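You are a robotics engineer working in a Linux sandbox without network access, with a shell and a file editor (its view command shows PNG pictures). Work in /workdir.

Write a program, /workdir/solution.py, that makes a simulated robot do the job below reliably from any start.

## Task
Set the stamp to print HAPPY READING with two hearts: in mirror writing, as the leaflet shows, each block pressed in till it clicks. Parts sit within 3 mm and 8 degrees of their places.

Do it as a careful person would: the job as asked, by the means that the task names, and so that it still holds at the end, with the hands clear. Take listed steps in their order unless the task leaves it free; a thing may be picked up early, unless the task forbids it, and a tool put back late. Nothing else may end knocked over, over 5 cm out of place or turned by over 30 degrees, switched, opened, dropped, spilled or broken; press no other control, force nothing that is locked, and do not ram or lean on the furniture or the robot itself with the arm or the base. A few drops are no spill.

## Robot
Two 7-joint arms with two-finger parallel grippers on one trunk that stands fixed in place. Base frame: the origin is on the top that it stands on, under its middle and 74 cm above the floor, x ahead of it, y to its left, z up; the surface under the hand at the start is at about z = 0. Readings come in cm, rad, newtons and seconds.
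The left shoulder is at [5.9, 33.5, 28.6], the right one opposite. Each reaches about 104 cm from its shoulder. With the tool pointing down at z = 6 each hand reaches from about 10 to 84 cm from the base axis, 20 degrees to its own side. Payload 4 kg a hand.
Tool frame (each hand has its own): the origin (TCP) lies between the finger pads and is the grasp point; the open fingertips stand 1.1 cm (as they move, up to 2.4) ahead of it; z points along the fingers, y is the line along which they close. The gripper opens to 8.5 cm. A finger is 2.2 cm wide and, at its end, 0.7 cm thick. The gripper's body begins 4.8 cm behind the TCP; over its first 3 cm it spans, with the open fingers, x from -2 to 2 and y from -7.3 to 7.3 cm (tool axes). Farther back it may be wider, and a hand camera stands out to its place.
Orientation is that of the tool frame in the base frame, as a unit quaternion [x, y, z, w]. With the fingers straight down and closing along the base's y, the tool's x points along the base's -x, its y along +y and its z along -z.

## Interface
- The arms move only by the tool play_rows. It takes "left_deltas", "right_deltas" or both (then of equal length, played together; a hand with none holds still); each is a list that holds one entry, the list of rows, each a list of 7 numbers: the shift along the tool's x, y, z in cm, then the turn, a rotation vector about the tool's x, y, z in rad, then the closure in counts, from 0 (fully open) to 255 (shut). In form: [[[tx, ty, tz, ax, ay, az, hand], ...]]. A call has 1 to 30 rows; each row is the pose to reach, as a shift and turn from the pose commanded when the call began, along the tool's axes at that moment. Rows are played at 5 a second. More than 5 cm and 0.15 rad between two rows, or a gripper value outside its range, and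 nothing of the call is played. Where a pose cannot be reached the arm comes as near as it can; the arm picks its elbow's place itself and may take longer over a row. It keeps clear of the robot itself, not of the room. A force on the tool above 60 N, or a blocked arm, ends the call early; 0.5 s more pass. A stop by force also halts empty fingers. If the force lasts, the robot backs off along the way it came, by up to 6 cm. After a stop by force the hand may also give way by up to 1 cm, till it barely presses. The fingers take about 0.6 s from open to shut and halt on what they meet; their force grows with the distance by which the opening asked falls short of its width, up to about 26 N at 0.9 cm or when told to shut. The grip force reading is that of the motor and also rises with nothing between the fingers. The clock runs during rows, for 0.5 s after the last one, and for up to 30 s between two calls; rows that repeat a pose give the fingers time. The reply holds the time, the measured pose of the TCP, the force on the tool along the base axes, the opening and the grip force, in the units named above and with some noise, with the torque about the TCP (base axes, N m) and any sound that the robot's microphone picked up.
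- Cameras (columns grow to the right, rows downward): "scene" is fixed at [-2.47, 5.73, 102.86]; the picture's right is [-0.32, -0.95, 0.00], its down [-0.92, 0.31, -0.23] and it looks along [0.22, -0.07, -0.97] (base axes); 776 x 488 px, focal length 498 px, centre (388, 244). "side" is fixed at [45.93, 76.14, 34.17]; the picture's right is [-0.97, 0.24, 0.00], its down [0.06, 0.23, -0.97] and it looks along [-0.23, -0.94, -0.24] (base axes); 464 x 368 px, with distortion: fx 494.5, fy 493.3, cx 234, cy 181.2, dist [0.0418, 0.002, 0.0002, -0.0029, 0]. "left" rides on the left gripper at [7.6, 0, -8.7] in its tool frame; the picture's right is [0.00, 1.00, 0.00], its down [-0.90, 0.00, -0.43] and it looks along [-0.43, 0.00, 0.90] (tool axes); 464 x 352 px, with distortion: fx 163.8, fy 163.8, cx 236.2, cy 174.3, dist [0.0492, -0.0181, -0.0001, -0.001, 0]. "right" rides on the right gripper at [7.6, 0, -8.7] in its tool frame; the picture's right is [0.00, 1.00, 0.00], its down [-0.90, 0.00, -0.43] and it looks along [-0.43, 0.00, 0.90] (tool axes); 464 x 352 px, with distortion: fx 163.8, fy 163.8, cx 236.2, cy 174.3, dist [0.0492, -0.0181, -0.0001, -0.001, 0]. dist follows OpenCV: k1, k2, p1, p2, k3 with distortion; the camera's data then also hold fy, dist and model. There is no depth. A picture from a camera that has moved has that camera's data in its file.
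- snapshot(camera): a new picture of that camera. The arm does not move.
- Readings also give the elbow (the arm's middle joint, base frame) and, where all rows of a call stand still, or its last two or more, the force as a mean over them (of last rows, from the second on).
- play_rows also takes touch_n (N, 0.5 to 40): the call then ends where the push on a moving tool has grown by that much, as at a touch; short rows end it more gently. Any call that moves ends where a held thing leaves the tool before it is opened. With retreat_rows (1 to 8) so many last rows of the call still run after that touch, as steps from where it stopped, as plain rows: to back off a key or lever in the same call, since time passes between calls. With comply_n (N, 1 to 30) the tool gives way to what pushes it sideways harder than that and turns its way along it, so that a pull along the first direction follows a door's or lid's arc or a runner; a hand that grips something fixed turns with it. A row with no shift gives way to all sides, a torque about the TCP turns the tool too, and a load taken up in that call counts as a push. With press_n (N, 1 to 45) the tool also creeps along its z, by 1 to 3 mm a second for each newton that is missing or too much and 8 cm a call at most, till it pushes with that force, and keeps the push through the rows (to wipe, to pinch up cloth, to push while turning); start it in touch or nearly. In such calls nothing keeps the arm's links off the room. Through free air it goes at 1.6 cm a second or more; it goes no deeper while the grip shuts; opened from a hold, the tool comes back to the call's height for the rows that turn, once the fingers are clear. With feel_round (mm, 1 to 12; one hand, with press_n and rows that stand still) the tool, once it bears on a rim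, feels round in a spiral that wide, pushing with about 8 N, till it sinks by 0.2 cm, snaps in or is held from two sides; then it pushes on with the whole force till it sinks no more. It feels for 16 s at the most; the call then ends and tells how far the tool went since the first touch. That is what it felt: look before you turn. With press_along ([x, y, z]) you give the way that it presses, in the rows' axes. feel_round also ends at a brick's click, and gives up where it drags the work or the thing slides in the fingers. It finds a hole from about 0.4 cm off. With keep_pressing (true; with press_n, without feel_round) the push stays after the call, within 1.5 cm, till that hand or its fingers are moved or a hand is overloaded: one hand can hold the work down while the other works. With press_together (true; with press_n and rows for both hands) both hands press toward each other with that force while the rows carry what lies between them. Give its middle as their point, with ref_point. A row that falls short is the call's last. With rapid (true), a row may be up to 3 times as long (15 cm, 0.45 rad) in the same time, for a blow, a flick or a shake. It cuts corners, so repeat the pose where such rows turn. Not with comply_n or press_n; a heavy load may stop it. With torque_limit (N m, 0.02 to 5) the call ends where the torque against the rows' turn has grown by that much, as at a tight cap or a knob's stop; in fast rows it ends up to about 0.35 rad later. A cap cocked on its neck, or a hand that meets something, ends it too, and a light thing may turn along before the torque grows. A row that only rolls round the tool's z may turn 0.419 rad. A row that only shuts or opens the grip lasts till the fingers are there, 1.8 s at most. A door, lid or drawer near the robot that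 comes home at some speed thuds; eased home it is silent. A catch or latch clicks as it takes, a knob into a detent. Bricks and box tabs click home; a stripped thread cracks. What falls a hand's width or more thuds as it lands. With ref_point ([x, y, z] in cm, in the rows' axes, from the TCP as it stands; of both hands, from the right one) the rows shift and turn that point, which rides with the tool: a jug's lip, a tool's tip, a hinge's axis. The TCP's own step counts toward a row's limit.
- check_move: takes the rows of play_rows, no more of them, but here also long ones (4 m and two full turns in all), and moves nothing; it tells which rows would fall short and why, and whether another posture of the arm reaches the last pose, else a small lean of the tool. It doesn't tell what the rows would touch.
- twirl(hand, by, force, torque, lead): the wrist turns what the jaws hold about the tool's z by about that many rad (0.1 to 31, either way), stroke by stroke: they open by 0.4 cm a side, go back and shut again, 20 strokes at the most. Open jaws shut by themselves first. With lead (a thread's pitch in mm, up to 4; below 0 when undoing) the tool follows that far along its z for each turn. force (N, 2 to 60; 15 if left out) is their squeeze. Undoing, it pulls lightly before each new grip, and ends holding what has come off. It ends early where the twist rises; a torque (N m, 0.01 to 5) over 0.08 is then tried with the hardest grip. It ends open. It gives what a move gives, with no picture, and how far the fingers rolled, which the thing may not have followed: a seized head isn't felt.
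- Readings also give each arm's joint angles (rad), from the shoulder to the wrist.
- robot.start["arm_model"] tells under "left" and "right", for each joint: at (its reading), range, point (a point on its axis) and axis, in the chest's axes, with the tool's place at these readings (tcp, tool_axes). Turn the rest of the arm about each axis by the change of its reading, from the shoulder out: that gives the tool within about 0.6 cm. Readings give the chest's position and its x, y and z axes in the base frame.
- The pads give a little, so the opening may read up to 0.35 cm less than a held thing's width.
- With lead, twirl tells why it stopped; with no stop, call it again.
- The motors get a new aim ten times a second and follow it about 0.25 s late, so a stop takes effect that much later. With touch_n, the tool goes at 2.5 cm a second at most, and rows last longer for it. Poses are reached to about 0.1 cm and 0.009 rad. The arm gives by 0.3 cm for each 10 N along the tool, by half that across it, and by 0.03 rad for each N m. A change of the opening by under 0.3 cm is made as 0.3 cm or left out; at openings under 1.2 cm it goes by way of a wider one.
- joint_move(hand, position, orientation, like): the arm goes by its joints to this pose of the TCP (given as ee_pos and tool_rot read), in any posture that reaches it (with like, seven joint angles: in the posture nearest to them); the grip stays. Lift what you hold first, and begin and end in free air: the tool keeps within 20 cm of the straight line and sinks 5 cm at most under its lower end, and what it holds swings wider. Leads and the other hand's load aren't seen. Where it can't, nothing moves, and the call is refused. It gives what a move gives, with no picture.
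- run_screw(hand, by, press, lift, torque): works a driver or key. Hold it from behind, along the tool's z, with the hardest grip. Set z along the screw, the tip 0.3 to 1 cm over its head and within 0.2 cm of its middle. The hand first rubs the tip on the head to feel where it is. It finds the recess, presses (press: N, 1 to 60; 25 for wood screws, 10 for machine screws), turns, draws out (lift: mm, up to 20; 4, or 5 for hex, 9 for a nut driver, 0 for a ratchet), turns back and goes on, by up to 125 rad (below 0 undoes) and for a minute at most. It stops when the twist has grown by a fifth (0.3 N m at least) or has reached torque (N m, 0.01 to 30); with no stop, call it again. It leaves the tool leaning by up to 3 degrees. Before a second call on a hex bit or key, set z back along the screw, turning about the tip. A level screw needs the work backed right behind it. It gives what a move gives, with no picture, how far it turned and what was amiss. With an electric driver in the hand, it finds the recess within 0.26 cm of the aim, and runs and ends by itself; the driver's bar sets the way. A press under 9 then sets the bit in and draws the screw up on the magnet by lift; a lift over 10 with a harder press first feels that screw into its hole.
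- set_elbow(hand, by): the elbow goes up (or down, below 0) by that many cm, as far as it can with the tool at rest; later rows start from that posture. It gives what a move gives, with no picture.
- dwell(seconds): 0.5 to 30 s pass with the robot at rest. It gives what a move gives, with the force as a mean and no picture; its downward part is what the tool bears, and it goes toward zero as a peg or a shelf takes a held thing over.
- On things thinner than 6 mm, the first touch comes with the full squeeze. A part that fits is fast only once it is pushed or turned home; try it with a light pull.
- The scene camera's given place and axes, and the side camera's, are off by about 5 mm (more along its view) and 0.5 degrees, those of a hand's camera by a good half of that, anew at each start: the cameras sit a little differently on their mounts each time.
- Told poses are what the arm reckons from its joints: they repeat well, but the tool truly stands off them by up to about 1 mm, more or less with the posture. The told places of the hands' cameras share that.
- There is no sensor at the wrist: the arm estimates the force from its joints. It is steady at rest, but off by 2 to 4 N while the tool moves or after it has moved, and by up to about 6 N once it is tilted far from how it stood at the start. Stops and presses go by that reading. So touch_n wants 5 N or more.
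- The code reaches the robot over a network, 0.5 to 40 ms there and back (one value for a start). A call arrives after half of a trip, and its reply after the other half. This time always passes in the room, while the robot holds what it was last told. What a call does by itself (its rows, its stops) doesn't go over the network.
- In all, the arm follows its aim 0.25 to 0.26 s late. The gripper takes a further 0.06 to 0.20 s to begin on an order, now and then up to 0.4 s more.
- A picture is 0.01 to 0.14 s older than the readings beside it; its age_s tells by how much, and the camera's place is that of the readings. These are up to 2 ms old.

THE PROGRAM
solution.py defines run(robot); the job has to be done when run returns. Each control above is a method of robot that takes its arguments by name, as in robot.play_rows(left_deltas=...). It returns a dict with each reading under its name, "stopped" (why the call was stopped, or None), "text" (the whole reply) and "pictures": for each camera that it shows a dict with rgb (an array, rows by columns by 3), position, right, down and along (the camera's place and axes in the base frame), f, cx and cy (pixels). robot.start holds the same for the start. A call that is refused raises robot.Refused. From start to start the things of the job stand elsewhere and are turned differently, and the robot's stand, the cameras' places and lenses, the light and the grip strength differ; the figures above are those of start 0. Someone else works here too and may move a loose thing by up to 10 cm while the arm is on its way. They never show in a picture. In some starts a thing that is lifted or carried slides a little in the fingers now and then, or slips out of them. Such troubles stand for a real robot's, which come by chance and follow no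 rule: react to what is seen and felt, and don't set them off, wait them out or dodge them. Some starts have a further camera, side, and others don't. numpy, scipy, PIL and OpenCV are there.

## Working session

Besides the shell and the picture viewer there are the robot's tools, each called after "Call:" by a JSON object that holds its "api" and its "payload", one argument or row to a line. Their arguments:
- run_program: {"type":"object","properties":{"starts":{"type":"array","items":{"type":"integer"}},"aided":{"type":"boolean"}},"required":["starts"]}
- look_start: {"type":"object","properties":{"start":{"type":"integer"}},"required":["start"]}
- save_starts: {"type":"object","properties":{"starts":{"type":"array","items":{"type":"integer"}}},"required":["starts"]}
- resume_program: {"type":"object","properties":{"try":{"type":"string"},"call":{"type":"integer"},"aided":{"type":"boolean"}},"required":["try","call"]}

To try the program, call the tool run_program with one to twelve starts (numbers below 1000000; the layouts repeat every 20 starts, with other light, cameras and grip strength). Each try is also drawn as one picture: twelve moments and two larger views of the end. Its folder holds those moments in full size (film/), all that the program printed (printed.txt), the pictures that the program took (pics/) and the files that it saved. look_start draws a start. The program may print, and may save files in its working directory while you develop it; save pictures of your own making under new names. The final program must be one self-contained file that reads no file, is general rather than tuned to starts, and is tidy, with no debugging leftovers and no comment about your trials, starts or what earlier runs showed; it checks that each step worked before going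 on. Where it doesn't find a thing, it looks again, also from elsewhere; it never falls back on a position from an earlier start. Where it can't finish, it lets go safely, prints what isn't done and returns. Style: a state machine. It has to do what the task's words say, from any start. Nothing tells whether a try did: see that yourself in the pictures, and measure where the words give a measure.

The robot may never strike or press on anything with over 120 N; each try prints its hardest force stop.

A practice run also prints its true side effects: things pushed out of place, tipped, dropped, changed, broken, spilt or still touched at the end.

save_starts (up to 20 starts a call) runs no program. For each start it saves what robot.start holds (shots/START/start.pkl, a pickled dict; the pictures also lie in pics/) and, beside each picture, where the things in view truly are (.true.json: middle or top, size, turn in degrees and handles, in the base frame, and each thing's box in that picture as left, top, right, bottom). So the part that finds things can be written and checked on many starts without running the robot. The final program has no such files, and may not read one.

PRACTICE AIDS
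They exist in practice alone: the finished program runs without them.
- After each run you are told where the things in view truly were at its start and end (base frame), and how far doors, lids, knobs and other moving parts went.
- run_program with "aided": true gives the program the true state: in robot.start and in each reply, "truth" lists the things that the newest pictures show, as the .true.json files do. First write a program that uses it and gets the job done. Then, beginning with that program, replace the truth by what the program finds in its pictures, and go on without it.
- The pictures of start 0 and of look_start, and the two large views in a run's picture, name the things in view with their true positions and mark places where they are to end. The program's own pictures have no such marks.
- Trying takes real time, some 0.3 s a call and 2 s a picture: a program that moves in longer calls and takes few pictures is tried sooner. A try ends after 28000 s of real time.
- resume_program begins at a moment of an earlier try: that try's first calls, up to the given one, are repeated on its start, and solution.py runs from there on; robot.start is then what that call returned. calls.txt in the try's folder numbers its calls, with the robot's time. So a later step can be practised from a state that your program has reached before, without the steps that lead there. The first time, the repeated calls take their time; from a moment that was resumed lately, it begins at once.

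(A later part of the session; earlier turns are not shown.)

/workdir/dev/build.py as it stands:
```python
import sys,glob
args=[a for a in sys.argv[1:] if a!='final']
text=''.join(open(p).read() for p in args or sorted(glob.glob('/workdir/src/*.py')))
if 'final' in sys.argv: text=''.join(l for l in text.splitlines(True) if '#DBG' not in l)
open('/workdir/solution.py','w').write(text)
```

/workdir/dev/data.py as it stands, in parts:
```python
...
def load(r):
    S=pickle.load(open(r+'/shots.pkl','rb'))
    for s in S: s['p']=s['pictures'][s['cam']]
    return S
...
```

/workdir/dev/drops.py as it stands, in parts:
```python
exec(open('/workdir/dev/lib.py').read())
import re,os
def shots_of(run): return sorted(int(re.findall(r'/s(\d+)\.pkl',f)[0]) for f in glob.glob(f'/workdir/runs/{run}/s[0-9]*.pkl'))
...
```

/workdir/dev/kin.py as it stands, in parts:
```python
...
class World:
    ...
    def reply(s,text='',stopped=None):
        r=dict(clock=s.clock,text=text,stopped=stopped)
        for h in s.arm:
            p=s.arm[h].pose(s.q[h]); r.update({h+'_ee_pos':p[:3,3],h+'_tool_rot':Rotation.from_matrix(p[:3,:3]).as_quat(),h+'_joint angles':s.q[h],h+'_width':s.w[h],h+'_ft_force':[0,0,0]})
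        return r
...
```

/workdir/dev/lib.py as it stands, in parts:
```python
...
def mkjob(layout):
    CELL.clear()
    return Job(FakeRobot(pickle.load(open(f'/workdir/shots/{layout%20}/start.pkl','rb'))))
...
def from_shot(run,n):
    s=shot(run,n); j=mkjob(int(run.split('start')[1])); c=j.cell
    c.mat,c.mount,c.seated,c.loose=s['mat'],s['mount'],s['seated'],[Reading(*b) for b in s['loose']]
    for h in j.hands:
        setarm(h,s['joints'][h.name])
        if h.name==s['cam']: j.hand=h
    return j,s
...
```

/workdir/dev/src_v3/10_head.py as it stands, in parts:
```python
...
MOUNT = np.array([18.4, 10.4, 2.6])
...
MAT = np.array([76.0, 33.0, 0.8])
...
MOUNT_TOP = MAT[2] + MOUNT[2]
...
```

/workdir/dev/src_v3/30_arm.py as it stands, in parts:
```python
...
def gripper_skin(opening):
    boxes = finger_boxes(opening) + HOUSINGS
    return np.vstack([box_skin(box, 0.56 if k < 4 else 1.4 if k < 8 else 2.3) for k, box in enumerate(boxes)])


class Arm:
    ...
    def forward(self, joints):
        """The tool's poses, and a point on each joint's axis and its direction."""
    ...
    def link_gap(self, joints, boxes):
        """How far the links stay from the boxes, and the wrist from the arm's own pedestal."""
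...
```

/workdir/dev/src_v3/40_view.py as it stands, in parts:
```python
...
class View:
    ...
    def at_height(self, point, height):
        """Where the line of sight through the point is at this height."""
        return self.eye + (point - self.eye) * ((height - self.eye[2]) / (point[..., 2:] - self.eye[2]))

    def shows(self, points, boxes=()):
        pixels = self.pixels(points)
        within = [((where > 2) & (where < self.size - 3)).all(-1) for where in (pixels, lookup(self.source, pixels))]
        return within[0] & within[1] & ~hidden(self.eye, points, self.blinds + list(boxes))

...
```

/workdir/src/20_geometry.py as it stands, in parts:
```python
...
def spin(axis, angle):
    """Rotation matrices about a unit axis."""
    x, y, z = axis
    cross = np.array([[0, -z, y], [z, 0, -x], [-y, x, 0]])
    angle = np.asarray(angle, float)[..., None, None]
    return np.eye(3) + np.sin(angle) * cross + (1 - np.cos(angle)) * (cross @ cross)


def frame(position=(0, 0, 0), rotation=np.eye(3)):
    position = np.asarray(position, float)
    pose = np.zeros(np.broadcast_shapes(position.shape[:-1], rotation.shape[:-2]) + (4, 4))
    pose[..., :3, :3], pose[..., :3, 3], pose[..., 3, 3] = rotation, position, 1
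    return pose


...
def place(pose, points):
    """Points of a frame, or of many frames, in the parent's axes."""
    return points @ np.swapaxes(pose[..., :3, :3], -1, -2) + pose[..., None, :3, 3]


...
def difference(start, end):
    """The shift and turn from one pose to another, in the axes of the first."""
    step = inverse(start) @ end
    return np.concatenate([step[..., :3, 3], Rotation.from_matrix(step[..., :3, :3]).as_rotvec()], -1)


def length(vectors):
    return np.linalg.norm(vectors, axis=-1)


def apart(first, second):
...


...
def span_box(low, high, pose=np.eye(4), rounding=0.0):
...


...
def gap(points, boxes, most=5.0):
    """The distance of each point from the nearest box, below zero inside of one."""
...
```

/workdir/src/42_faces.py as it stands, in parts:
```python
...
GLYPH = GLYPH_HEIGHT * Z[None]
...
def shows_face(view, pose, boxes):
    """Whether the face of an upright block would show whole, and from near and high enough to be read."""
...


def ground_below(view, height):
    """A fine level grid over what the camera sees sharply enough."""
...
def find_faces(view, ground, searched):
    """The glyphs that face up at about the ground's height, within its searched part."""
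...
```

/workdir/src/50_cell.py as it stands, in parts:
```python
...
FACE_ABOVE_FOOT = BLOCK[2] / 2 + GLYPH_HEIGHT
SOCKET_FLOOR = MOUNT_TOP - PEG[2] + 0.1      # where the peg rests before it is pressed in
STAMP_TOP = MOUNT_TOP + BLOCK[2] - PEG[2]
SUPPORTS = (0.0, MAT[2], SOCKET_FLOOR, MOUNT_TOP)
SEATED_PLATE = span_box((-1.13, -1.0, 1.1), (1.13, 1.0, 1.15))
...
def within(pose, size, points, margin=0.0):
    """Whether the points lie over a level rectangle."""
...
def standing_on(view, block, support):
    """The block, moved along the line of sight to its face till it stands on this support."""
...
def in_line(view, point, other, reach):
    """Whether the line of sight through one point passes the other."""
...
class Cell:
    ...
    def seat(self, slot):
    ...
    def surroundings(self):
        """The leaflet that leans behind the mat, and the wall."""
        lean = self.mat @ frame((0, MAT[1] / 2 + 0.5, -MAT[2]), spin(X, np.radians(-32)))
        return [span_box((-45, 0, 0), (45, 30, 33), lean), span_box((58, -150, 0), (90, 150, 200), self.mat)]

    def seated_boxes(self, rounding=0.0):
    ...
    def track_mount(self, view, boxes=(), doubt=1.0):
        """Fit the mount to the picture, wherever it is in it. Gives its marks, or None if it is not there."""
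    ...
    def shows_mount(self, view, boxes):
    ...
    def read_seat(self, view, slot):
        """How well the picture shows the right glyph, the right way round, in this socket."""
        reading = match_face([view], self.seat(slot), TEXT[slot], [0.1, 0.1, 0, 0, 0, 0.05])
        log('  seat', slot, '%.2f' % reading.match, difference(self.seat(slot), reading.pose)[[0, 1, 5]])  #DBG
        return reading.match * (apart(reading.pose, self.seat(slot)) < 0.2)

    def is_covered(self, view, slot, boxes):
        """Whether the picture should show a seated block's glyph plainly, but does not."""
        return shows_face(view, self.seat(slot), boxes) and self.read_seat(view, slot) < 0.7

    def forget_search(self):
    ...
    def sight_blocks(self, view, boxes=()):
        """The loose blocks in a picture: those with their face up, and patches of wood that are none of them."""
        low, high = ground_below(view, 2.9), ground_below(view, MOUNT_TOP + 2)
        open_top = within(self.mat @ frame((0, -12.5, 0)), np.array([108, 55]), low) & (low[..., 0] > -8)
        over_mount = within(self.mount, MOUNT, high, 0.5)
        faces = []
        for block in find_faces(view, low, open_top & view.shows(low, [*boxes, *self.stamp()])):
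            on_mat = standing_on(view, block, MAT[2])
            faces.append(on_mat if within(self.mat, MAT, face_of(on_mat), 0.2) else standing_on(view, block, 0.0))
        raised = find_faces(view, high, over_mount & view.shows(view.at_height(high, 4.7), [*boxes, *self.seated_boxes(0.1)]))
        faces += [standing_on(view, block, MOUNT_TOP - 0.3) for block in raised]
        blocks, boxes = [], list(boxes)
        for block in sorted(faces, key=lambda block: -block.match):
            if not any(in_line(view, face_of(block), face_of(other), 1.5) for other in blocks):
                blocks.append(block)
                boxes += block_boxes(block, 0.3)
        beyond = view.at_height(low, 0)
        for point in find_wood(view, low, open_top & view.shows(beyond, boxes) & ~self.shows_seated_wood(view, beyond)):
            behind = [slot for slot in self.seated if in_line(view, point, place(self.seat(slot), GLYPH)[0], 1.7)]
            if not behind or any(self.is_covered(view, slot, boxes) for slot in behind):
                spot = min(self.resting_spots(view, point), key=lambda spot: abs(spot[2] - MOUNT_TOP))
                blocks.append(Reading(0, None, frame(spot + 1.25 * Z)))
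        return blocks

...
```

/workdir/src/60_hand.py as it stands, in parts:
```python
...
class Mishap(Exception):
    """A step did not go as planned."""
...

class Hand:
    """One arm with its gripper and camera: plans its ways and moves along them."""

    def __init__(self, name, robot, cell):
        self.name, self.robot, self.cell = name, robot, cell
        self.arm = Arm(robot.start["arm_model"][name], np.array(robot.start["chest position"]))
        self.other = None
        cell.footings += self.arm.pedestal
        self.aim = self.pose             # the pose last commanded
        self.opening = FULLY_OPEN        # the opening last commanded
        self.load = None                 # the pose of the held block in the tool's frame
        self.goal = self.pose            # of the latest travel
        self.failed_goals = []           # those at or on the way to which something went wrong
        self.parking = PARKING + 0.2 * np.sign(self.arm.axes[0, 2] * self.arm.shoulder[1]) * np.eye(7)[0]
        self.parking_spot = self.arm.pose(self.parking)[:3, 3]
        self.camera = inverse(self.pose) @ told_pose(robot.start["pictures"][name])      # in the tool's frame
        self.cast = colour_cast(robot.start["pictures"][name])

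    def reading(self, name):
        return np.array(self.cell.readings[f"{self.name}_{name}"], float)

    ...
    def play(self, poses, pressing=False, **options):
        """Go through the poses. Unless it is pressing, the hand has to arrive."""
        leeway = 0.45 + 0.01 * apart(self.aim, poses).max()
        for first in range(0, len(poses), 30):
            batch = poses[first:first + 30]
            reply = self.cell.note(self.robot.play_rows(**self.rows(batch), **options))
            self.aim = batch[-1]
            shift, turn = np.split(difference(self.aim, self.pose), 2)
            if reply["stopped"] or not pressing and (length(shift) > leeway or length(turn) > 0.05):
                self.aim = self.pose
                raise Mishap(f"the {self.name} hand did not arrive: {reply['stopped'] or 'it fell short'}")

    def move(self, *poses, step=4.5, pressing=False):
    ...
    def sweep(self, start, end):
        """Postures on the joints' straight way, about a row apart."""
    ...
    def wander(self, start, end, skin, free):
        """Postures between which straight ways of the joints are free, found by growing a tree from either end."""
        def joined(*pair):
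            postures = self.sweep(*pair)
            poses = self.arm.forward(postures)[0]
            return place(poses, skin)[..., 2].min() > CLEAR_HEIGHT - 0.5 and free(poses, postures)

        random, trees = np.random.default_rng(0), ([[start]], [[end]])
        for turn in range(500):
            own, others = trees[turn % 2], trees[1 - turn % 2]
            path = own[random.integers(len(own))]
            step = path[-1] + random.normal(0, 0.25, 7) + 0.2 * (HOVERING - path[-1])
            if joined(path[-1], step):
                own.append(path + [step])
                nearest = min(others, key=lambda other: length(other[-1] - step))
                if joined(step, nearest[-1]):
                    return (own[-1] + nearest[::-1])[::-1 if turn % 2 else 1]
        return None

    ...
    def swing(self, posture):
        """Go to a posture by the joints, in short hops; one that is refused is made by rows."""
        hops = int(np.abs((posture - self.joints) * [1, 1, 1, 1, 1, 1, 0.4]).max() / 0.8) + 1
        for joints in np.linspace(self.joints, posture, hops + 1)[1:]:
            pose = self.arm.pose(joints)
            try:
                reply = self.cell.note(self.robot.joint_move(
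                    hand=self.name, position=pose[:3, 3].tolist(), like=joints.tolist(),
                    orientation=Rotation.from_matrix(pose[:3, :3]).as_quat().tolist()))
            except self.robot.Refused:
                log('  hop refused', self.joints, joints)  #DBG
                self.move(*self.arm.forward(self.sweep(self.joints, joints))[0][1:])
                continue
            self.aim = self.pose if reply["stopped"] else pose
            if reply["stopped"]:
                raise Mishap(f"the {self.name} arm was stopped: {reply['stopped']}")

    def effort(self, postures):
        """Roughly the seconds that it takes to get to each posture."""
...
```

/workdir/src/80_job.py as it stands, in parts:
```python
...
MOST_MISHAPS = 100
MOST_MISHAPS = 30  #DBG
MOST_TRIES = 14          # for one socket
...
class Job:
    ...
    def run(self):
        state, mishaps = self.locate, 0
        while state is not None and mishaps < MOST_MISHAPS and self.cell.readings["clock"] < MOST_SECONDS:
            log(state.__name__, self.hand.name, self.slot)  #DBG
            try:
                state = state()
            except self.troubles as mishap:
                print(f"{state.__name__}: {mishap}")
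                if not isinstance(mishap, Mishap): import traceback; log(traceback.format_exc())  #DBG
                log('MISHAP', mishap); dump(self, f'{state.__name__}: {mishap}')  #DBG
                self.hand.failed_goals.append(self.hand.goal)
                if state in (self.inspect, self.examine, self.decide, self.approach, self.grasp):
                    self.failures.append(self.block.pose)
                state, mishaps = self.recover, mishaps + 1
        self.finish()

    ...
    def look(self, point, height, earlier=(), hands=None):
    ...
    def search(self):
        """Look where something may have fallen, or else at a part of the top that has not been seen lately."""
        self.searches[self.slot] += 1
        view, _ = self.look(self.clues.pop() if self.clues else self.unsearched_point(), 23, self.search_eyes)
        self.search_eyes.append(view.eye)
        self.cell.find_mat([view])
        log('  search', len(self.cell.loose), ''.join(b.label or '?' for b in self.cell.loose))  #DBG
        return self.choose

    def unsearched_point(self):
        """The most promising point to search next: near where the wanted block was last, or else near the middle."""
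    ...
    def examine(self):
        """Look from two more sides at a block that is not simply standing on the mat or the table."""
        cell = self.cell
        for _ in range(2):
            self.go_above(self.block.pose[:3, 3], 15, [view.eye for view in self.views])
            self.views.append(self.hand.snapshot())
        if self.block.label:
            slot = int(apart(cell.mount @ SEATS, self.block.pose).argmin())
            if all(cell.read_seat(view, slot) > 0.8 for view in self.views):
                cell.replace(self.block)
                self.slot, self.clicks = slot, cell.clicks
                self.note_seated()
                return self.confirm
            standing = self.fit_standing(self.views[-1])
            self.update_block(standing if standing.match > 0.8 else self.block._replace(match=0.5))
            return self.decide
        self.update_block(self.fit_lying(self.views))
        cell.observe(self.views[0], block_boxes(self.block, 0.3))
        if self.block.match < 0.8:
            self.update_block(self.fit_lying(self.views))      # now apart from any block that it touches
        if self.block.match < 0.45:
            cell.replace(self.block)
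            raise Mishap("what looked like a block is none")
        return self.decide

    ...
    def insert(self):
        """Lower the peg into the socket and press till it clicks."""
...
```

```bash
cd /workdir && python3 - <<'E'
import sys; sys.path.insert(0,'/workdir/dev'); from sub import sub
sub('50','''        """The leaflet that leans behind the mat, and the wall."""
        lean = self.mat @ frame((0, MAT[1] / 2 + 0.5, -MAT[2]), spin(X, np.radians(-32)))
        return [span_box((-45, 0, 0), (45, 30, 33), lean), span_box((58, -150, 0), (90, 150, 200), self.mat)]
''','''        """The leaflet that leans behind the mat, the walls, the shelf overhead with its brackets, and the next table."""
        lean = self.mat @ frame((0, MAT[1] / 2 + 0.5, -MAT[2]), spin(X, np.radians(-32)))
        room = [((58, -150, 0), (90, 150, 200)), ((-150, 32, 0), (90, 60, 200)), ((-150, 13, 80), (90, 60, 200)),
                ((-150, 20, 62), (90, 60, 200)), ((-150, -150, 0), (-75, 60, 25))]
        return [span_box((-45, 0, 0), (45, 30, 33), lean)] + [span_box(*corners, self.mat) for corners in room]
''')
sub('50','SUPPORTS = (0.0, MAT[2], SOCKET_FLOOR, MOUNT_TOP)','SUPPORTS = (0.0, MAT[2], SOCKET_FLOOR, MOUNT_TOP, STAMP_TOP)')
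sub('50','''        low, high = ground_below(view, 2.9), ground_below(view, MOUNT_TOP + 2)
        open_top = within(self.mat @ frame((0, -12.5, 0)), np.array([108, 55]), low) & (low[..., 0] > -8)
        over_mount = within(self.mount, MOUNT, high, 0.5)
        faces = []
''','''        low, covered, faces = ground_below(view, 2.9), self.covered_seats(view, boxes), []
        open_top = within(self.mat @ frame((0, -12.5, 0)), np.array([108, 55]), low) & (low[..., 0] > -8)
''')
sub('50','''        raised = find_faces(view, high, over_mount & view.shows(view.at_height(high, 4.7), [*boxes, *self.seated_boxes(0.1)]))
        faces += [standing_on(view, block, MOUNT_TOP - 0.3) for block in raised]
''','''        for support in (MOUNT_TOP - 0.3, STAMP_TOP)[:1 + bool(covered)]:
            high = ground_below(view, support + FACE_ABOVE_FOOT)
            clear = view.shows(view.at_height(high, 4.7), [*boxes, *seated_boxes(self.mount, self.seated - covered, 0.1)])
            raised = find_faces(view, high, clear & within(self.mount, MOUNT, high, 0.5))
            faces += [standing_on(view, block, support) for block in raised]
''')
sub('50','''            behind = [slot for slot in self.seated if in_line(view, point, place(self.seat(slot), GLYPH)[0], 1.7)]
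            if not behind or any(self.is_covered(view, slot, boxes) for slot in behind):
''','''            behind = {slot for slot in self.seated if in_line(view, point, place(self.seat(slot), GLYPH)[0], 1.7)}
            if not behind or behind & covered:
''')
sub('50','''    def is_covered(self, view, slot, boxes):
        """Whether the picture should show a seated block's glyph plainly, but does not."""
        return shows_face(view, self.seat(slot), boxes) and self.read_seat(view, slot) < 0.7
''','''    def covered_seats(self, view, boxes):
        """The sockets whose glyph the picture should show plainly, but does not."""
        return {slot for slot in self.seated if shows_face(view, self.seat(slot), boxes) and self.read_seat(view, slot) < 0.65}
''')
sub('50','''        log('  seat', slot, '%.2f' % reading.match, difference(self.seat(slot), reading.pose)[[0, 1, 5]])  #DBG
''','''        if reading.match < 0.85: log('  seat', slot, '%.2f' % reading.match, difference(self.seat(slot), reading.pose)[[0, 1, 5]])  #DBG
''')
sub('80','''            if all(cell.read_seat(view, slot) > 0.8 for view in self.views):''','''            if slot not in cell.seated and all(cell.read_seat(view, slot) > 0.8 for view in self.views):''')
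sub('80','''        view, _ = self.look(self.clues.pop() if self.clues else self.unsearched_point(), 23, self.search_eyes)
''','''        point, height = (self.clues.pop(), 19) if self.clues else (self.unsearched_point(), 23)
        view, _ = self.look(point, height, self.search_eyes)
''')
sub('60','''class Hand:
''','''class Collision(Mishap):
    """The arm has run into something."""


class Hand:
''')
sub('60','''        leeway = 0.45 + 0.01 * apart(self.aim, poses).max()
''','''        way, leeway = np.concatenate([[self.aim], poses]), 0.45 + 0.01 * apart(self.aim, poses).max()
''')
sub('60','''                self.aim = self.pose
                raise Mishap(f"the {self.name} hand did not arrive: {reply['stopped'] or 'it fell short'}")

''','''                self.aim = self.pose
                if reply["stopped"] and not pressing and "left the tool" not in reply["stopped"]:
                    self.back_out(way, reply["stopped"])
                raise Mishap(f"the {self.name} hand did not arrive: {reply['stopped'] or 'it fell short'}")

    def back_out(self, way, reason):
        """After running into something on this way, go some rows back along it."""
        reached = length(difference(self.aim, way) * [1, 1, 1, 30, 30, 30]).argmin()
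        self.move(*way[max(0, reached - 4):max(1, reached)][::-1], step=2.0, pressing=True)
        raise Collision(f"the {self.name} arm was stopped: {reason}")

''')
sub('60','''        for joints in np.linspace(self.joints, posture, hops + 1)[1:]:
            pose = self.arm.pose(joints)
''','''        for joints in np.linspace(self.joints, posture, hops + 1)[1:]:
            pose, way = self.arm.pose(joints), self.arm.forward(self.sweep(self.joints, joints))[0]
''')
sub('60','''                self.move(*self.arm.forward(self.sweep(self.joints, joints))[0][1:])
''','''                self.move(*way[1:])
''')
sub('60','''                raise Mishap(f"the {self.name} arm was stopped: {reply['stopped']}")

    def effort''','''                self.back_out(way, reply["stopped"])

    def effort''')
sub('60','np.random.default_rng(0)','np.random.default_rng(len(self.failed_goals))')
sub('80','state, mishaps = self.recover, mishaps + 1','state, mishaps = self.recover, mishaps + (20 if isinstance(mishap, Collision) else 1)')
sub('80','MOST_MISHAPS = 30  #DBG','MOST_MISHAPS = 45  #DBG')
E
python3 dev/build.py
cat > /tmp/a.py <<'E'
exec(open('/workdir/dev/drops.py').read().split("if __name__")[0])
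log=lambda *a:None
for n in shots_of('020_start33')[120:152]:
    j,s=from_shot('020_start33',n); c=j.cell; v=s['v']
    if c.shows_mount(v,[]): c.track_mount(v,[])
    t=time.process_time(); cov=c.covered_seats(v,[]); t=time.process_time()-t
    print(n,'d %.0f'%length(v.eye-c.seat(9)[:3,3]),cov,'%.2f'%t,[(b.label,round(float(b.match),2),b.pose[:3,3].round(1).tolist()) for b in c.sight_blocks(v) if b.label not in ('G','N')])
for L in range(20):
    j=mkjob(L); j.cell.mat=pickle.load(open('/workdir/dev/layouts.pkl','rb'))[L]['mat']
    out=[]
    for h in j.hands:
        q=np.array([np.append(h.parking[:6],r) for r in np.linspace(-1.5,1.5,7)]+[h.joints]); P=h.arm.forward(q)[0]
        out+= [gap(place(P,gripper_skin(8.5)),j.cell.surroundings(),20).min(), h.arm.link_gap(q,j.cell.surroundings()).min()]
    print(L,j.cell.mat[:2,3],np.array(out))
E
timeout 500 python3 /tmp/a.py
```

```text
120 d 16 {9} 0.02 [('I', 0.99, [21.3, -12.7, 6.4])]
121 d 19 {9} 0.01 [(None, 0.0, [20.2, -12.8, 6.4])]
122 d 18 {9} 0.02 [(None, 0.0, [21.8, -11.4, 4.6])]
123 d 20 {9, 10} 0.02 [('I', 0.98, [21.3, -12.6, 6.4])]
124 d 23 {9} 0.02 [(None, 0.0, [21.7, -13.7, 4.6])]
125 d 16 {9} 0.03 [('I', 0.99, [21.3, -12.7, 6.4])]
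126 d 16 {9} 0.03 [('I', 0.96, [21.2, -12.7, 6.4])]
127 d 17 {9, 10} 0.02 [('I', 0.9, [21.2, -12.6, 6.4])]
128 d 20 {9, 10} 0.02 [('I', 0.98, [21.3, -12.6, 6.4])]
129 d 25 set() 0.01 []
130 d 28 set() 0.01 [(None, 0.0, [3.0, -11.1, 1.2])]
131 d 28 set() 0.01 [(None, 0.0, [18.6, -11.5, 4.6])]
132 d 40 set() 0.00 []
133 d 40 set() 0.00 []
134 d 29 set() 0.01 []
135 d 42 set() 0.00 []
136 d 33 set() 0.00 []
137 d 38 set() 0.00 []
138 d 39 set() 0.00 []
139 d 30 set() 0.00 [('I', 0.84, [23.2, -14.1, 4.4])]
140 d 16 {9} 0.03 [('I', 0.98, [21.3, -12.7, 6.4])]
141 d 38 set() 0.00 [(None, 0.0, [14.6, -8.5, 2.0])]
142 d 38 set() 0.00 []
143 d 37 set() 0.00 [(None, 0.0, [14.2, -9.3, 2.0])]
144 d 50 set() 0.00 []
145 d 42 set() 0.00 []
146 d 33 set() 0.00 [('I', 0.84, [-1.6, -24.6, 1.3]), ('I', 0.82, [-2.1, -27.7, 1.3])]
147 d 39 set() 0.00 [(None, 0.0, [14.8, -8.1, 2.0])]
148 d 53 set() 0.00 []
149 d 32 set() 0.00 [('I', 0.84, [24.0, -13.3, 4.4])]
150 d 16 {9} 0.03 [('I', 0.99, [21.2, -12.7, 6.4])]
151 d 45 set() 0.00 []
0 [35. -4.] [5.  6.5 5.  6.5]
1 [ 34.   -15.75] [5.  2.5 5.  8. ]
2 [33.75 -5.75] [4.  5.5 4.  0.5]
3 [35.25  4.  ] [6.  2.5 5.  8. ]
4 [ 28.75 -15.  ] [ 0.  -4.5  0.  -2.5]
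5 [29.5 -0.5] [ 1.   0.5  1.  -0.5]
6 [33.75 -5.25] [ 4.   1.5  4.  -0.5]
7 [ 34.  -15.5] [ 5.  -5.5  5.   2.5]
8 [33.75  4.25] [5.  1.5 5.  5.5]
9 [35.5   4.25] [6.  4.5 5.  5.5]
10 [33.75  4.75] [4.  1.5 4.  2.5]
11 [34. -6.] [5.  5.5 5.  7.5]
12 [33.5 -5.5] [ 4.   2.5  4.  -3.5]
13 [ 28.75 -10.75] [ 0.   6.5  0.  -0.5]
14 [35.  -5.5] [5.  7.5 5.  5.5]
15 [34.25  0.25] [5.  8.  5.  4.5]
16 [28.75 -5.5 ] [ 0.   6.5  0.  -4.5]
17 [33.75 -5.5 ] [4.  8.  4.  0.5]
18 [ 28.25 -15.5 ] [ 0.  -3.5  0.   1.5]
19 [34.25  5.  ] [5.  8.  4.  4.5]
```

```bash
cd /workdir && python3 - <<'E'
import sys; sys.path.insert(0,'/workdir/dev'); from sub import sub
sub('20','result = np.full(len(flat), most)','result = np.full(len(flat), float(most))')
sub('30','''gap(links[0], boxes, 14).min(1) - 6.0, gap(links[1], boxes, 14).min(1) - 5.5,''','''gap(links[0], boxes, 14).min(1) - 6.3, gap(links[1], boxes, 14).min(1) - 6.0,''')
sub('30','''gap(links[2], boxes + self.pedestal, 14).min(1) - 4.8]''','''gap(links[2], boxes + self.pedestal, 14).min(1) - 5.1]''')
E
cat > /tmp/a.py <<'E'
exec(open('/workdir/dev/drops.py').read().split("if __name__")[0])
np.set_printoptions(precision=1)
for L in (0,1,4,7,12,13,16,18):
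    j=mkjob(L); j.cell.mat=pickle.load(open('/workdir/dev/layouts.pkl','rb'))[L]['mat']
    for h in j.hands:
        q=np.array([np.append(h.parking[:6],r) for r in np.linspace(-1.5,1.5,7)]+[h.joints]); P=h.arm.forward(q)[0]
        sk=place(P,gripper_skin(8.5)); S=j.cell.surroundings()
        print(L,h.name,j.cell.mat[:2,3],'park',np.array([gap(sk[:-1],[b],20).min() for b in S]),np.array([h.arm.link_gap(q[:-1],[b]).min() for b in S]),'start',np.array([gap(sk[-1:],[b],20).min() for b in S]),np.array([h.arm.link_gap(q[-1:],[b]).min() for b in S]), h.pose[:3,3])
print(sk[:-1].reshape(-1,3).max(0))
E
timeout 500 python3 /tmp/a.py
```

```text
0 left [35. -4.] park [20.  20.  20.   5.9 11.3 20. ] [7.7 7.7 7.7 7.7 7.7 7.7] start [20.  20.  17.8 20.  15.5 20. ] [7.7 7.7 7.7 7.7 6.1 7.7] [43.  16.4 34.5]
0 right [35. -4.] park [20.  13.9 20.   5.9 11.2 20. ] [7.7 7.7 7.7 7.7 7.7 7.7] start [20.  20.  18.6 20.  18.2 20. ] [7.7 7.7 7.7 7.7 6.8 7.7] [ 42.1 -18.4  31.4]
1 left [ 34.  -15.8] park [20.  20.  20.   5.2 10.3 20. ] [7.7 7.7 7.7 7.7 7.7 7.7] start [20.  20.  13.9 20.  11.5 20. ] [7.7 7.7 7.7 7.7 2.1 7.7] [45.9 -3.1 36.2]
1 right [ 34.  -15.8] park [20.  20.  20.   5.2 10.3 20. ] [7.7 7.7 7.7 7.7 7.7 7.7] start [20.  20.  20.  20.  17.6 20. ] [7.7 7.7 7.7 7.7 7.7 7.7] [ 38.8 -38.1  34.4]
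4 left [ 28.8 -15. ] park [20.  20.  17.   0.9  5.  20. ] [7.7 7.7 7.7 7.7 7.7 7.7] start [ 7.  20.   0.4 20.  14.7 20. ] [ 7.7  7.7  0.7  7.7 -4.   7.7] [54.1  5.6 29.6]
4 right [ 28.8 -15. ] park [20.  20.  17.   0.9  5.  20. ] [7.7 7.7 7.7 7.7 7.7 7.7] start [ 7.6 20.   2.5 20.  17.  20. ] [ 7.7  7.7  2.8  7.7 -2.3  7.7] [ 52.1 -42.6  27.3]
7 left [ 34.  -15.5] park [20.  20.  20.   5.2 10.3 20. ] [7.7 7.7 7.7 7.7 7.7 7.7] start [13.5 20.   5.9 20.  11.4 20. ] [ 7.7  7.7  6.1  7.7 -5.9  7.7] [53.9  6.9 32.9]
7 right [ 34.  -15.5] park [20.  20.  20.   5.2 10.3 20. ] [7.7 7.7 7.7 7.7 7.7 7.7] start [20.  20.  14.4 20.  12.1 20. ] [7.7 7.7 7.7 7.7 2.7 7.7] [ 45.4 -29.8  35.8]
12 left [33.5 -5.5] park [20.  20.  20.   4.8  9.8 20. ] [7.7 7.7 7.7 7.7 7.7 7.7] start [18.3 20.  14.1 20.  17.5 20. ] [7.7 7.7 7.7 7.7 2.8 7.7] [45.2  8.9 28.9]
12 right [33.5 -5.5] park [20.  15.4 20.   4.8  9.8 20. ] [7.7 7.7 7.7 7.7 7.7 7.7] start [13.4 17.2  7.4 20.  14.  20. ] [ 7.7  7.7  7.6  7.7 -3.8  7.7] [ 51.9 -39.   30.4]
13 left [ 28.8 -10.8] park [20.  20.  17.   0.9  5.  20. ] [7.7 7.7 7.7 7.7 7.7 7.7] start [20.  20.  17.1 20.  20.  20. ] [7.7 7.7 7.7 7.7 6.1 7.7] [37.5 -4.  27.7]
13 right [ 28.8 -10.8] park [20.  20.  17.   0.9  5.  20. ] [7.7 7.7 7.7 7.7 7.7 7.7] start [ 9.9  6.4  5.9 20.  18.2 20. ] [ 7.7  7.7  6.1  7.7 -0.3  7.7] [ 48.7 -55.   26.1]
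16 left [28.8 -5.5] park [20.  20.  17.   0.9  5.  20. ] [7.7 7.7 7.7 7.7 7.7 7.7] start [20.  20.  18.6 20.  15.3 20. ] [7.7 7.7 7.7 7.7 6.8 7.7] [35.9 11.4 35.5]
16 right [28.8 -5.5] park [20.  15.4 17.   0.9  5.  20. ] [7.7 7.7 7.7 7.7 7.7 7.7] start [12.5 20.   6.1 20.  13.5 20. ] [ 7.7  7.7  6.3  7.7 -4.9  7.7] [ 48.5 -24.5  30.8]
18 left [ 28.2 -15.5] park [20.  20.  16.5  0.6  4.5 20. ] [7.7 7.7 7.7 7.7 7.7 7.7] start [17.2 20.   8.2 20.   8.4 20. ] [ 7.7  7.7  7.7  7.6 -3.7  7.7] [45.9 -2.9 36.2]
18 right [ 28.2 -15.5] park [20.  20.  16.5  0.6  4.5 20. ] [7.7 7.7 7.7 7.7 7.7 7.7] start [16.6  3.4 12.6 20.  17.6 20. ] [7.7 4.7 7.7 7.7 1.8 7.7] [ 41.4 -62.8  28. ]
[ 43.8 -27.4  87.2]
```

```bash
cd /workdir && python3 - <<'E'
import sys; sys.path.insert(0,'/workdir/dev'); from sub import sub
sub('50','''((-150, 32, 0), (90, 60, 200)), ((-150, 13, 80), (90, 60, 200)),
                ((-150, 20, 62), (90, 60, 200)),''','''((-150, 34, 0), (90, 60, 200)), ((-150, 14.5, 81), (90, 60, 200)),
                ((-150, 25, 72), (90, 60, 200)),''')
E
python3 dev/build.py; timeout 100 python3 /tmp/a.py | grep "^4\|^7\|^16\|^18"; (timeout 550 python3 dev/kin.py "range(0,10)" "[1]" > /tmp/k0.txt 2>&1 &) ; timeout 550 python3 dev/kin.py "range(10,20)" "[1]"; sleep 15; cat /tmp/k0.txt
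```

```text
4 left [ 28.8 -15. ] park [20.  20.  19.   2.7 10.  20. ] [7.7 7.7 7.7 7.7 7.7 7.7] start [ 7.  20.   2.4 20.  20.  20. ] [7.7 7.7 2.7 7.7 6.3 7.7] [54.1  5.6 29.6]
4 right [ 28.8 -15. ] park [20.  20.  19.   2.7 10.  20. ] [7.7 7.7 7.7 7.7 7.7 7.7] start [ 7.6 20.   4.5 20.  20.  20. ] [7.7 7.7 4.8 7.7 7.7 7.7] [ 52.1 -42.6  27.3]
7 left [ 34.  -15.5] park [20.  20.  20.   6.9 15.3 20. ] [7.7 7.7 7.7 7.7 7.7 7.7] start [13.5 20.   7.9 20.  20.  20. ] [7.7 7.7 7.7 7.7 4.3 7.7] [53.9  6.9 32.9]
7 right [ 34.  -15.5] park [20.  20.  20.   6.9 15.3 20. ] [7.7 7.7 7.7 7.7 7.7 7.7] start [20.  20.  16.4 20.  20.  20. ] [7.7 7.7 7.7 7.7 7.7 7.7] [ 45.4 -29.8  35.8]
16 left [28.8 -5.5] park [20.  20.  19.   2.7 10.  20. ] [7.7 7.7 7.7 7.7 7.7 7.7] start [20. 20. 20. 20. 20. 20.] [7.7 7.7 7.7 7.7 7.7 7.7] [35.9 11.4 35.5]
16 right [28.8 -5.5] park [20.  15.4 19.   2.7 10.  20. ] [7.7 7.7 7.7 7.7 7.7 7.7] start [12.5 20.   8.1 20.  20.  20. ] [7.7 7.7 7.7 7.7 6.3 7.7] [ 48.5 -24.5  30.8]
18 left [ 28.2 -15.5] park [20.  20.  18.5  2.3  9.5 20. ] [7.7 7.7 7.7 7.7 7.7 7.7] start [17.2 20.  10.2 20.  19.5 20. ] [7.7 7.7 7.7 7.7 3.2 7.7] [45.9 -2.9 36.2]
18 right [ 28.2 -15.5] park [20.  20.  18.5  2.3  9.5 20. ] [7.7 7.7 7.7 7.7 7.7 7.7] start [16.6  3.4 14.6 20.  20.  20. ] [7.7 4.7 7.7 7.7 7.7 7.7] [ 41.4 -62.8  28. ]
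10 1 seated 14 clock 409 cpu 16 swings 6 stages 1 hits [] {}
11 1 seated 14 clock 446 cpu 46 swings 8 stages 4 hits [] {}
12 1 seated 14 clock 506 cpu 31 swings 16 stages 3 hits [] {}
13 1 seated 14 clock 472 cpu 36 swings 1413 stages 2 hits [] {}
14 1 seated 14 clock 480 cpu 32 swings 6 stages 3 hits [] {}
15 1 seated 14 clock 410 cpu 30 swings 4 stages 2 hits [] {}
16 1 seated 14 clock 447 cpu 44 swings 3 stages 4 hits [] {}
17 1 seated 14 clock 476 cpu 49 swings 9 stages 4 hits [] {}
18 1 seated 14 clock 500 cpu 55 swings 303 stages 6 hits [] {}
19 1 seated 14 clock 476 cpu 31 swings 9 stages 4 hits [] {}
0 1 seated 14 clock 534 cpu 49 swings 2 stages 4 hits [] {'grasp: the fingers did not close on the block': 2}
1 1 seated 14 clock 490 cpu 45 swings 5 stages 5 hits [] {}
2 1 seated 14 clock 505 cpu 58 swings 11 stages 6 hits [] {}
3 1 seated 14 clock 491 cpu 36 swings 3 stages 5 hits [] {}
4 1 seated 14 clock 448 cpu 41 swings 106 stages 4 hits [] {}
5 1 seated 14 clock 460 cpu 32 swings 9 stages 3 hits [] {}
6 1 seated 14 clock 470 cpu 41 swings 6 stages 5 hits [] {}
7 1 seated 14 clock 524 cpu 41 swings 16 stages 5 hits [] {}
8 1 seated 14 clock 500 cpu 35 swings 3 stages 5 hits [] {}
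```

```bash
cd /workdir && grep -B12 -A3 MISHAP /tmp/kin_0_1.log | cut -c1-150 | head -50; tail -1 /tmp/k0.txt
```

```text
 344.5 examine right 11
 349.8   arrived [-0.  0. -0. -0.  0. -0.]
 355.4   arrived [ 0.  0. -0. -0.  0. -0.]
 362.6   arrived [-0.     0.    -0.001  0.    -0.     0.   ]
 362.7   body 0.95 last 1.00 tilt 63 [ 14.581 -42.993   1.28 ] 1
 362.7 decide left 11
 362.7   plan left cost 19.8 stage angle 30 open 4.8
 362.7 approach left 11
 365.0   arrived [ 0.     0.001 -0.    -0.    -0.     0.   ]
 365.1   near 0.95 [-0.  0.  0.  0. -0. -0.] z 1.28
 365.1 grasp left 11
 368.5   width 3.88 off [ 0.     0.001 -0.    -0.    -0.     0.   ]
 368.5 MISHAP the fingers did not close on the block
 368.5 recover left 11
 370.5 choose left 11
 370.5 search left 11
--
 376.7 examine left 11
 379.0   arrived [ 0.     0.001 -0.    -0.    -0.     0.   ]
 386.7   arrived [-0.001 -0.001 -0.     0.    -0.     0.   ]
 392.2   arrived [-0.  0. -0. -0.  0. -0.]
 392.3   body 0.95 last 1.00 tilt 63 [ 14.581 -42.993   1.28 ] 1
 392.3 decide right 11
 392.3   plan right cost 19.8 stage angle -30 open 4.8
 392.3 approach right 11
 393.8   arrived [-0.  0. -0. -0. -0. -0.]
 393.9   near 0.95 [ 0. -0.  0.  0.  0.  0.] z 1.28
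 393.9 grasp right 11
 397.1   width 3.88 off [-0.  0. -0. -0. -0. -0.]
 397.1 MISHAP the fingers did not close on the block
 397.1 recover right 11
 399.1 choose right 11
 399.1 search right 11
9 1 seated 14 clock 524 cpu 36 swings 9 stages 4 hits [] {}
```

Call:
{"api": "run_program", "payload": {
  "starts": [33,35,36],
  "aided": true
}}

```text
start 33: the program ran to its end; ended at 1007 s after 654 calls; force stops 0; side effects: none; picture: runs/021_start33/film.png
truly, at the start (base frame, cm): stamp mount middle [24.5, -10.5, 2.1], turned -90.0 degrees; stamp block middle [35.3, -30.0, 2.1], turned 112.0 degrees; stamp block middle [38.5, -17.1, 2.1], turned 136.0 degrees; stamp block middle [8.4, -14.7, 1.3], turned -170.0 degrees; stamp block middle [34.2, 11.3, 2.1], turned -146.0 degrees; stamp block middle [16.6, -39.8, 2.1], turned -26.0 degrees; stamp block middle [38.2, -9.9, 2.1], turned 76.0 degrees; stamp block middle [13.3, -17.3, 2.1], turned 148.0 degrees; stamp block middle [14.0, 21.5, 2.1], turned 99.0 degrees; stamp block middle [-0.1, -26.6, 1.3], turned 94.0 degrees; stamp block middle [7.9, 7.5, 1.3], turned 163.0 degrees; stamp block middle [37.5, -5.8, 2.1], turned -16.0 degrees; stamp block middle [25.6, -25.4, 2.1], turned -113.0 degrees; stamp block middle [14.9, -9.2, 2.1], turned -6.0 degrees; stamp block middle [2.3, -11.9, 1.3], turned 132.0 degrees; greeting stamp leaflet middle [56.9, -17.7, 13.3], turned -90.0 degrees
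truly, at the end (base frame, cm): stamp mount middle [24.5, -10.7, 2.1], turned -90.0 degrees; stamp block middle [27.0, -3.9, 3.9], turned -90.0 degrees; stamp block middle [27.1, -15.2, 3.9], turned 90.0 degrees; stamp block middle [27.1, -12.9, 3.9], turned -90.0 degrees; stamp block middle [27.0, -10.7, 3.9], turned -90.0 degrees; stamp block middle [27.0, -8.4, 3.9], turned -90.0 degrees; stamp block middle [27.0, -6.2, 3.9], turned -90.0 degrees; stamp block middle [27.1, -17.4, 3.9], turned -90.0 degrees; stamp block middle [22.1, -17.4, 3.9], turned -90.0 degrees; stamp block middle [22.1, -15.2, 3.9], turned -90.0 degrees; stamp block middle [22.1, -12.9, 3.9], turned -90.0 degrees; stamp block middle [22.0, -10.7, 3.9], turned -89.0 degrees; stamp block middle [22.0, -8.4, 3.9], turned -90.0 degrees; stamp block middle [22.0, -6.2, 3.9], turned 90.0 degrees; stamp block middle [22.0, -3.9, 3.9], turned -91.0 degrees
approach: the left hand did not arrive: it fell short
approach: the left hand did not arrive: it fell short
carry: chaos
approach: the block does not lie as it did
carry: chaos
carry: chaos
The stamp is set.

start 35: the program ran to its end; ended at 1097 s after 705 calls; force stops 0; side effects: none; picture: runs/021_start35/film.png
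truly, at the start (base frame, cm): stamp mount middle [28.1, -0.5, 2.1], turned -113.0 degrees; stamp block middle [40.0, -1.6, 2.1], turned 60.0 degrees; stamp block middle [27.3, -17.9, 2.1], turned -147.0 degrees; stamp block middle [21.8, 28.3, 2.1], turned 76.0 degrees; stamp block middle [36.3, 20.2, 2.1], turned -68.0 degrees; stamp block middle [26.9, -34.3, 2.1], turned -77.0 degrees; stamp block middle [41.7, 12.1, 2.1], turned 5.0 degrees; stamp block middle [18.8, 13.7, 2.1], turned 41.0 degrees; stamp block middle [16.3, 8.6, 1.3], turned -163.0 degrees; stamp block middle [11.2, -12.8, 1.3], turned -179.0 degrees; stamp block middle [14.2, 1.5, 1.3], turned -156.0 degrees; stamp block middle [37.3, 12.5, 2.1], turned -172.0 degrees; stamp block middle [39.2, -12.6, 2.1], turned -159.0 degrees; stamp block middle [16.7, -28.2, 1.3], turned -5.0 degrees; stamp block middle [18.5, -34.3, 2.1], turned 119.0 degrees; greeting stamp leaflet middle [62.8, -2.9, 13.3], turned -91.0 degrees
truly, at the end (base frame, cm): stamp mount middle [28.2, -0.4, 2.1], turned -113.0 degrees; stamp block middle [27.8, -7.6, 3.9], turned -113.0 degrees; stamp block middle [28.7, -5.6, 3.9], turned -113.0 degrees; stamp block middle [39.9, -8.6, 2.1], turned -180.0 degrees; stamp block middle [31.4, 0.6, 3.9], turned -113.0 degrees; stamp block middle [30.5, -1.4, 3.9], turned -113.0 degrees; stamp block middle [32.3, 2.7, 3.9], turned -113.0 degrees; stamp block middle [33.2, 4.8, 3.9], turned -113.0 degrees; stamp block middle [23.2, -5.6, 3.9], turned -114.0 degrees; stamp block middle [24.1, -3.6, 3.9], turned -113.0 degrees; stamp block middle [29.6, -3.5, 3.9], turned -114.0 degrees; stamp block middle [25.9, 0.6, 3.9], turned -114.0 degrees; stamp block middle [26.8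, 2.6, 3.9], turned -114.0 degrees; stamp block middle [27.7, 4.7, 3.9], turned 67.0 degrees; stamp block middle [28.6, 6.8, 3.9], turned -113.0 degrees; colour wheel leaflet middle [63.4, -37.0, 101.3], turned -90.0 degrees
carry: chaos
carry: chaos
put_down: the right hand did not arrive: stopped in row 25 (right hand): the held thing left the tool; the commanded pose is now the measured one
carry: the right hand did not arrive: stopped in row 28 (right hand): the held thing left the tool; the commanded pose is now the measured one
approach: the block does not lie as it did
approach: the block does not lie as it did
put_down: the left hand did not arrive: stopped in row 1 (left hand): the held thing left the tool; the commanded pose is now the measured one
approach: the left hand did not arrive: it fell short
align: the mount has moved
Not done: A (socket 10)

start 36: the program ran to its end; ended at 669 s after 482 calls; force stops 0; side effects: none; picture: runs/021_start36/film.png
truly, at the start (base frame, cm): stamp mount middle [24.5, -5.5, 2.1], turned -90.0 degrees; stamp block middle [37.4, -25.9, 2.1], turned -119.0 degrees; stamp block middle [28.4, -24.2, 2.1], turned -35.0 degrees; stamp block middle [11.5, 8.1, 1.3], turned 111.0 degrees; stamp block middle [37.5, -6.7, 2.1], turned 53.0 degrees; stamp block middle [14.1, -14.4, 2.1], turned -104.0 degrees; stamp block middle [29.7, 13.8, 2.1], turned 146.0 degrees; stamp block middle [11.0, -1.2, 1.3], turned -173.0 degrees; stamp block middle [14.9, 23.9, 2.1], turned -97.0 degrees; stamp block middle [21.6, -21.6, 2.1], turned -69.0 degrees; stamp block middle [20.7, 25.5, 2.1], turned -47.0 degrees; stamp block middle [34.7, 15.5, 2.1], turned 101.0 degrees; stamp block middle [37.8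, -14.2, 2.1], turned -29.0 degrees; stamp block middle [18.4, -39.0, 2.1], turned -124.0 degrees; stamp block middle [4.3, -12.1, 1.3], turned -117.0 degrees; greeting stamp leaflet middle [57.3, -9.1, 13.3], turned -90.0 degrees
truly, at the end (base frame, cm): stamp mount middle [24.6, -5.5, 2.1], turned -90.0 degrees; stamp block middle [27.1, 1.3, 3.9], turned -90.0 degrees; stamp block middle [27.1, -10.0, 3.9], turned -89.0 degrees; stamp block middle [27.1, -7.7, 3.9], turned -89.0 degrees; stamp block middle [27.1, -5.5, 3.9], turned -90.0 degrees; stamp block middle [27.1, -3.2, 3.9], turned -90.0 degrees; stamp block middle [27.1, -1.0, 3.9], turned -90.0 degrees; stamp block middle [27.1, -12.2, 3.9], turned -90.0 degrees; stamp block middle [22.1, -12.2, 3.9], turned -90.0 degrees; stamp block middle [22.1, -10.0, 3.9], turned -90.0 degrees; stamp block middle [22.1, -7.7, 3.9], turned -90.0 degrees; stamp block middle [22.1, -5.5, 3.9], turned -89.0 degrees; stamp block middle [22.1, -3.2, 3.9], turned 90.0 degrees; stamp block middle [22.1, -1.0, 3.9], turned -90.0 degrees; stamp block middle [22.1, 1.3, 3.9], turned -90.0 degrees
carry: chaos
The stamp is set.
```

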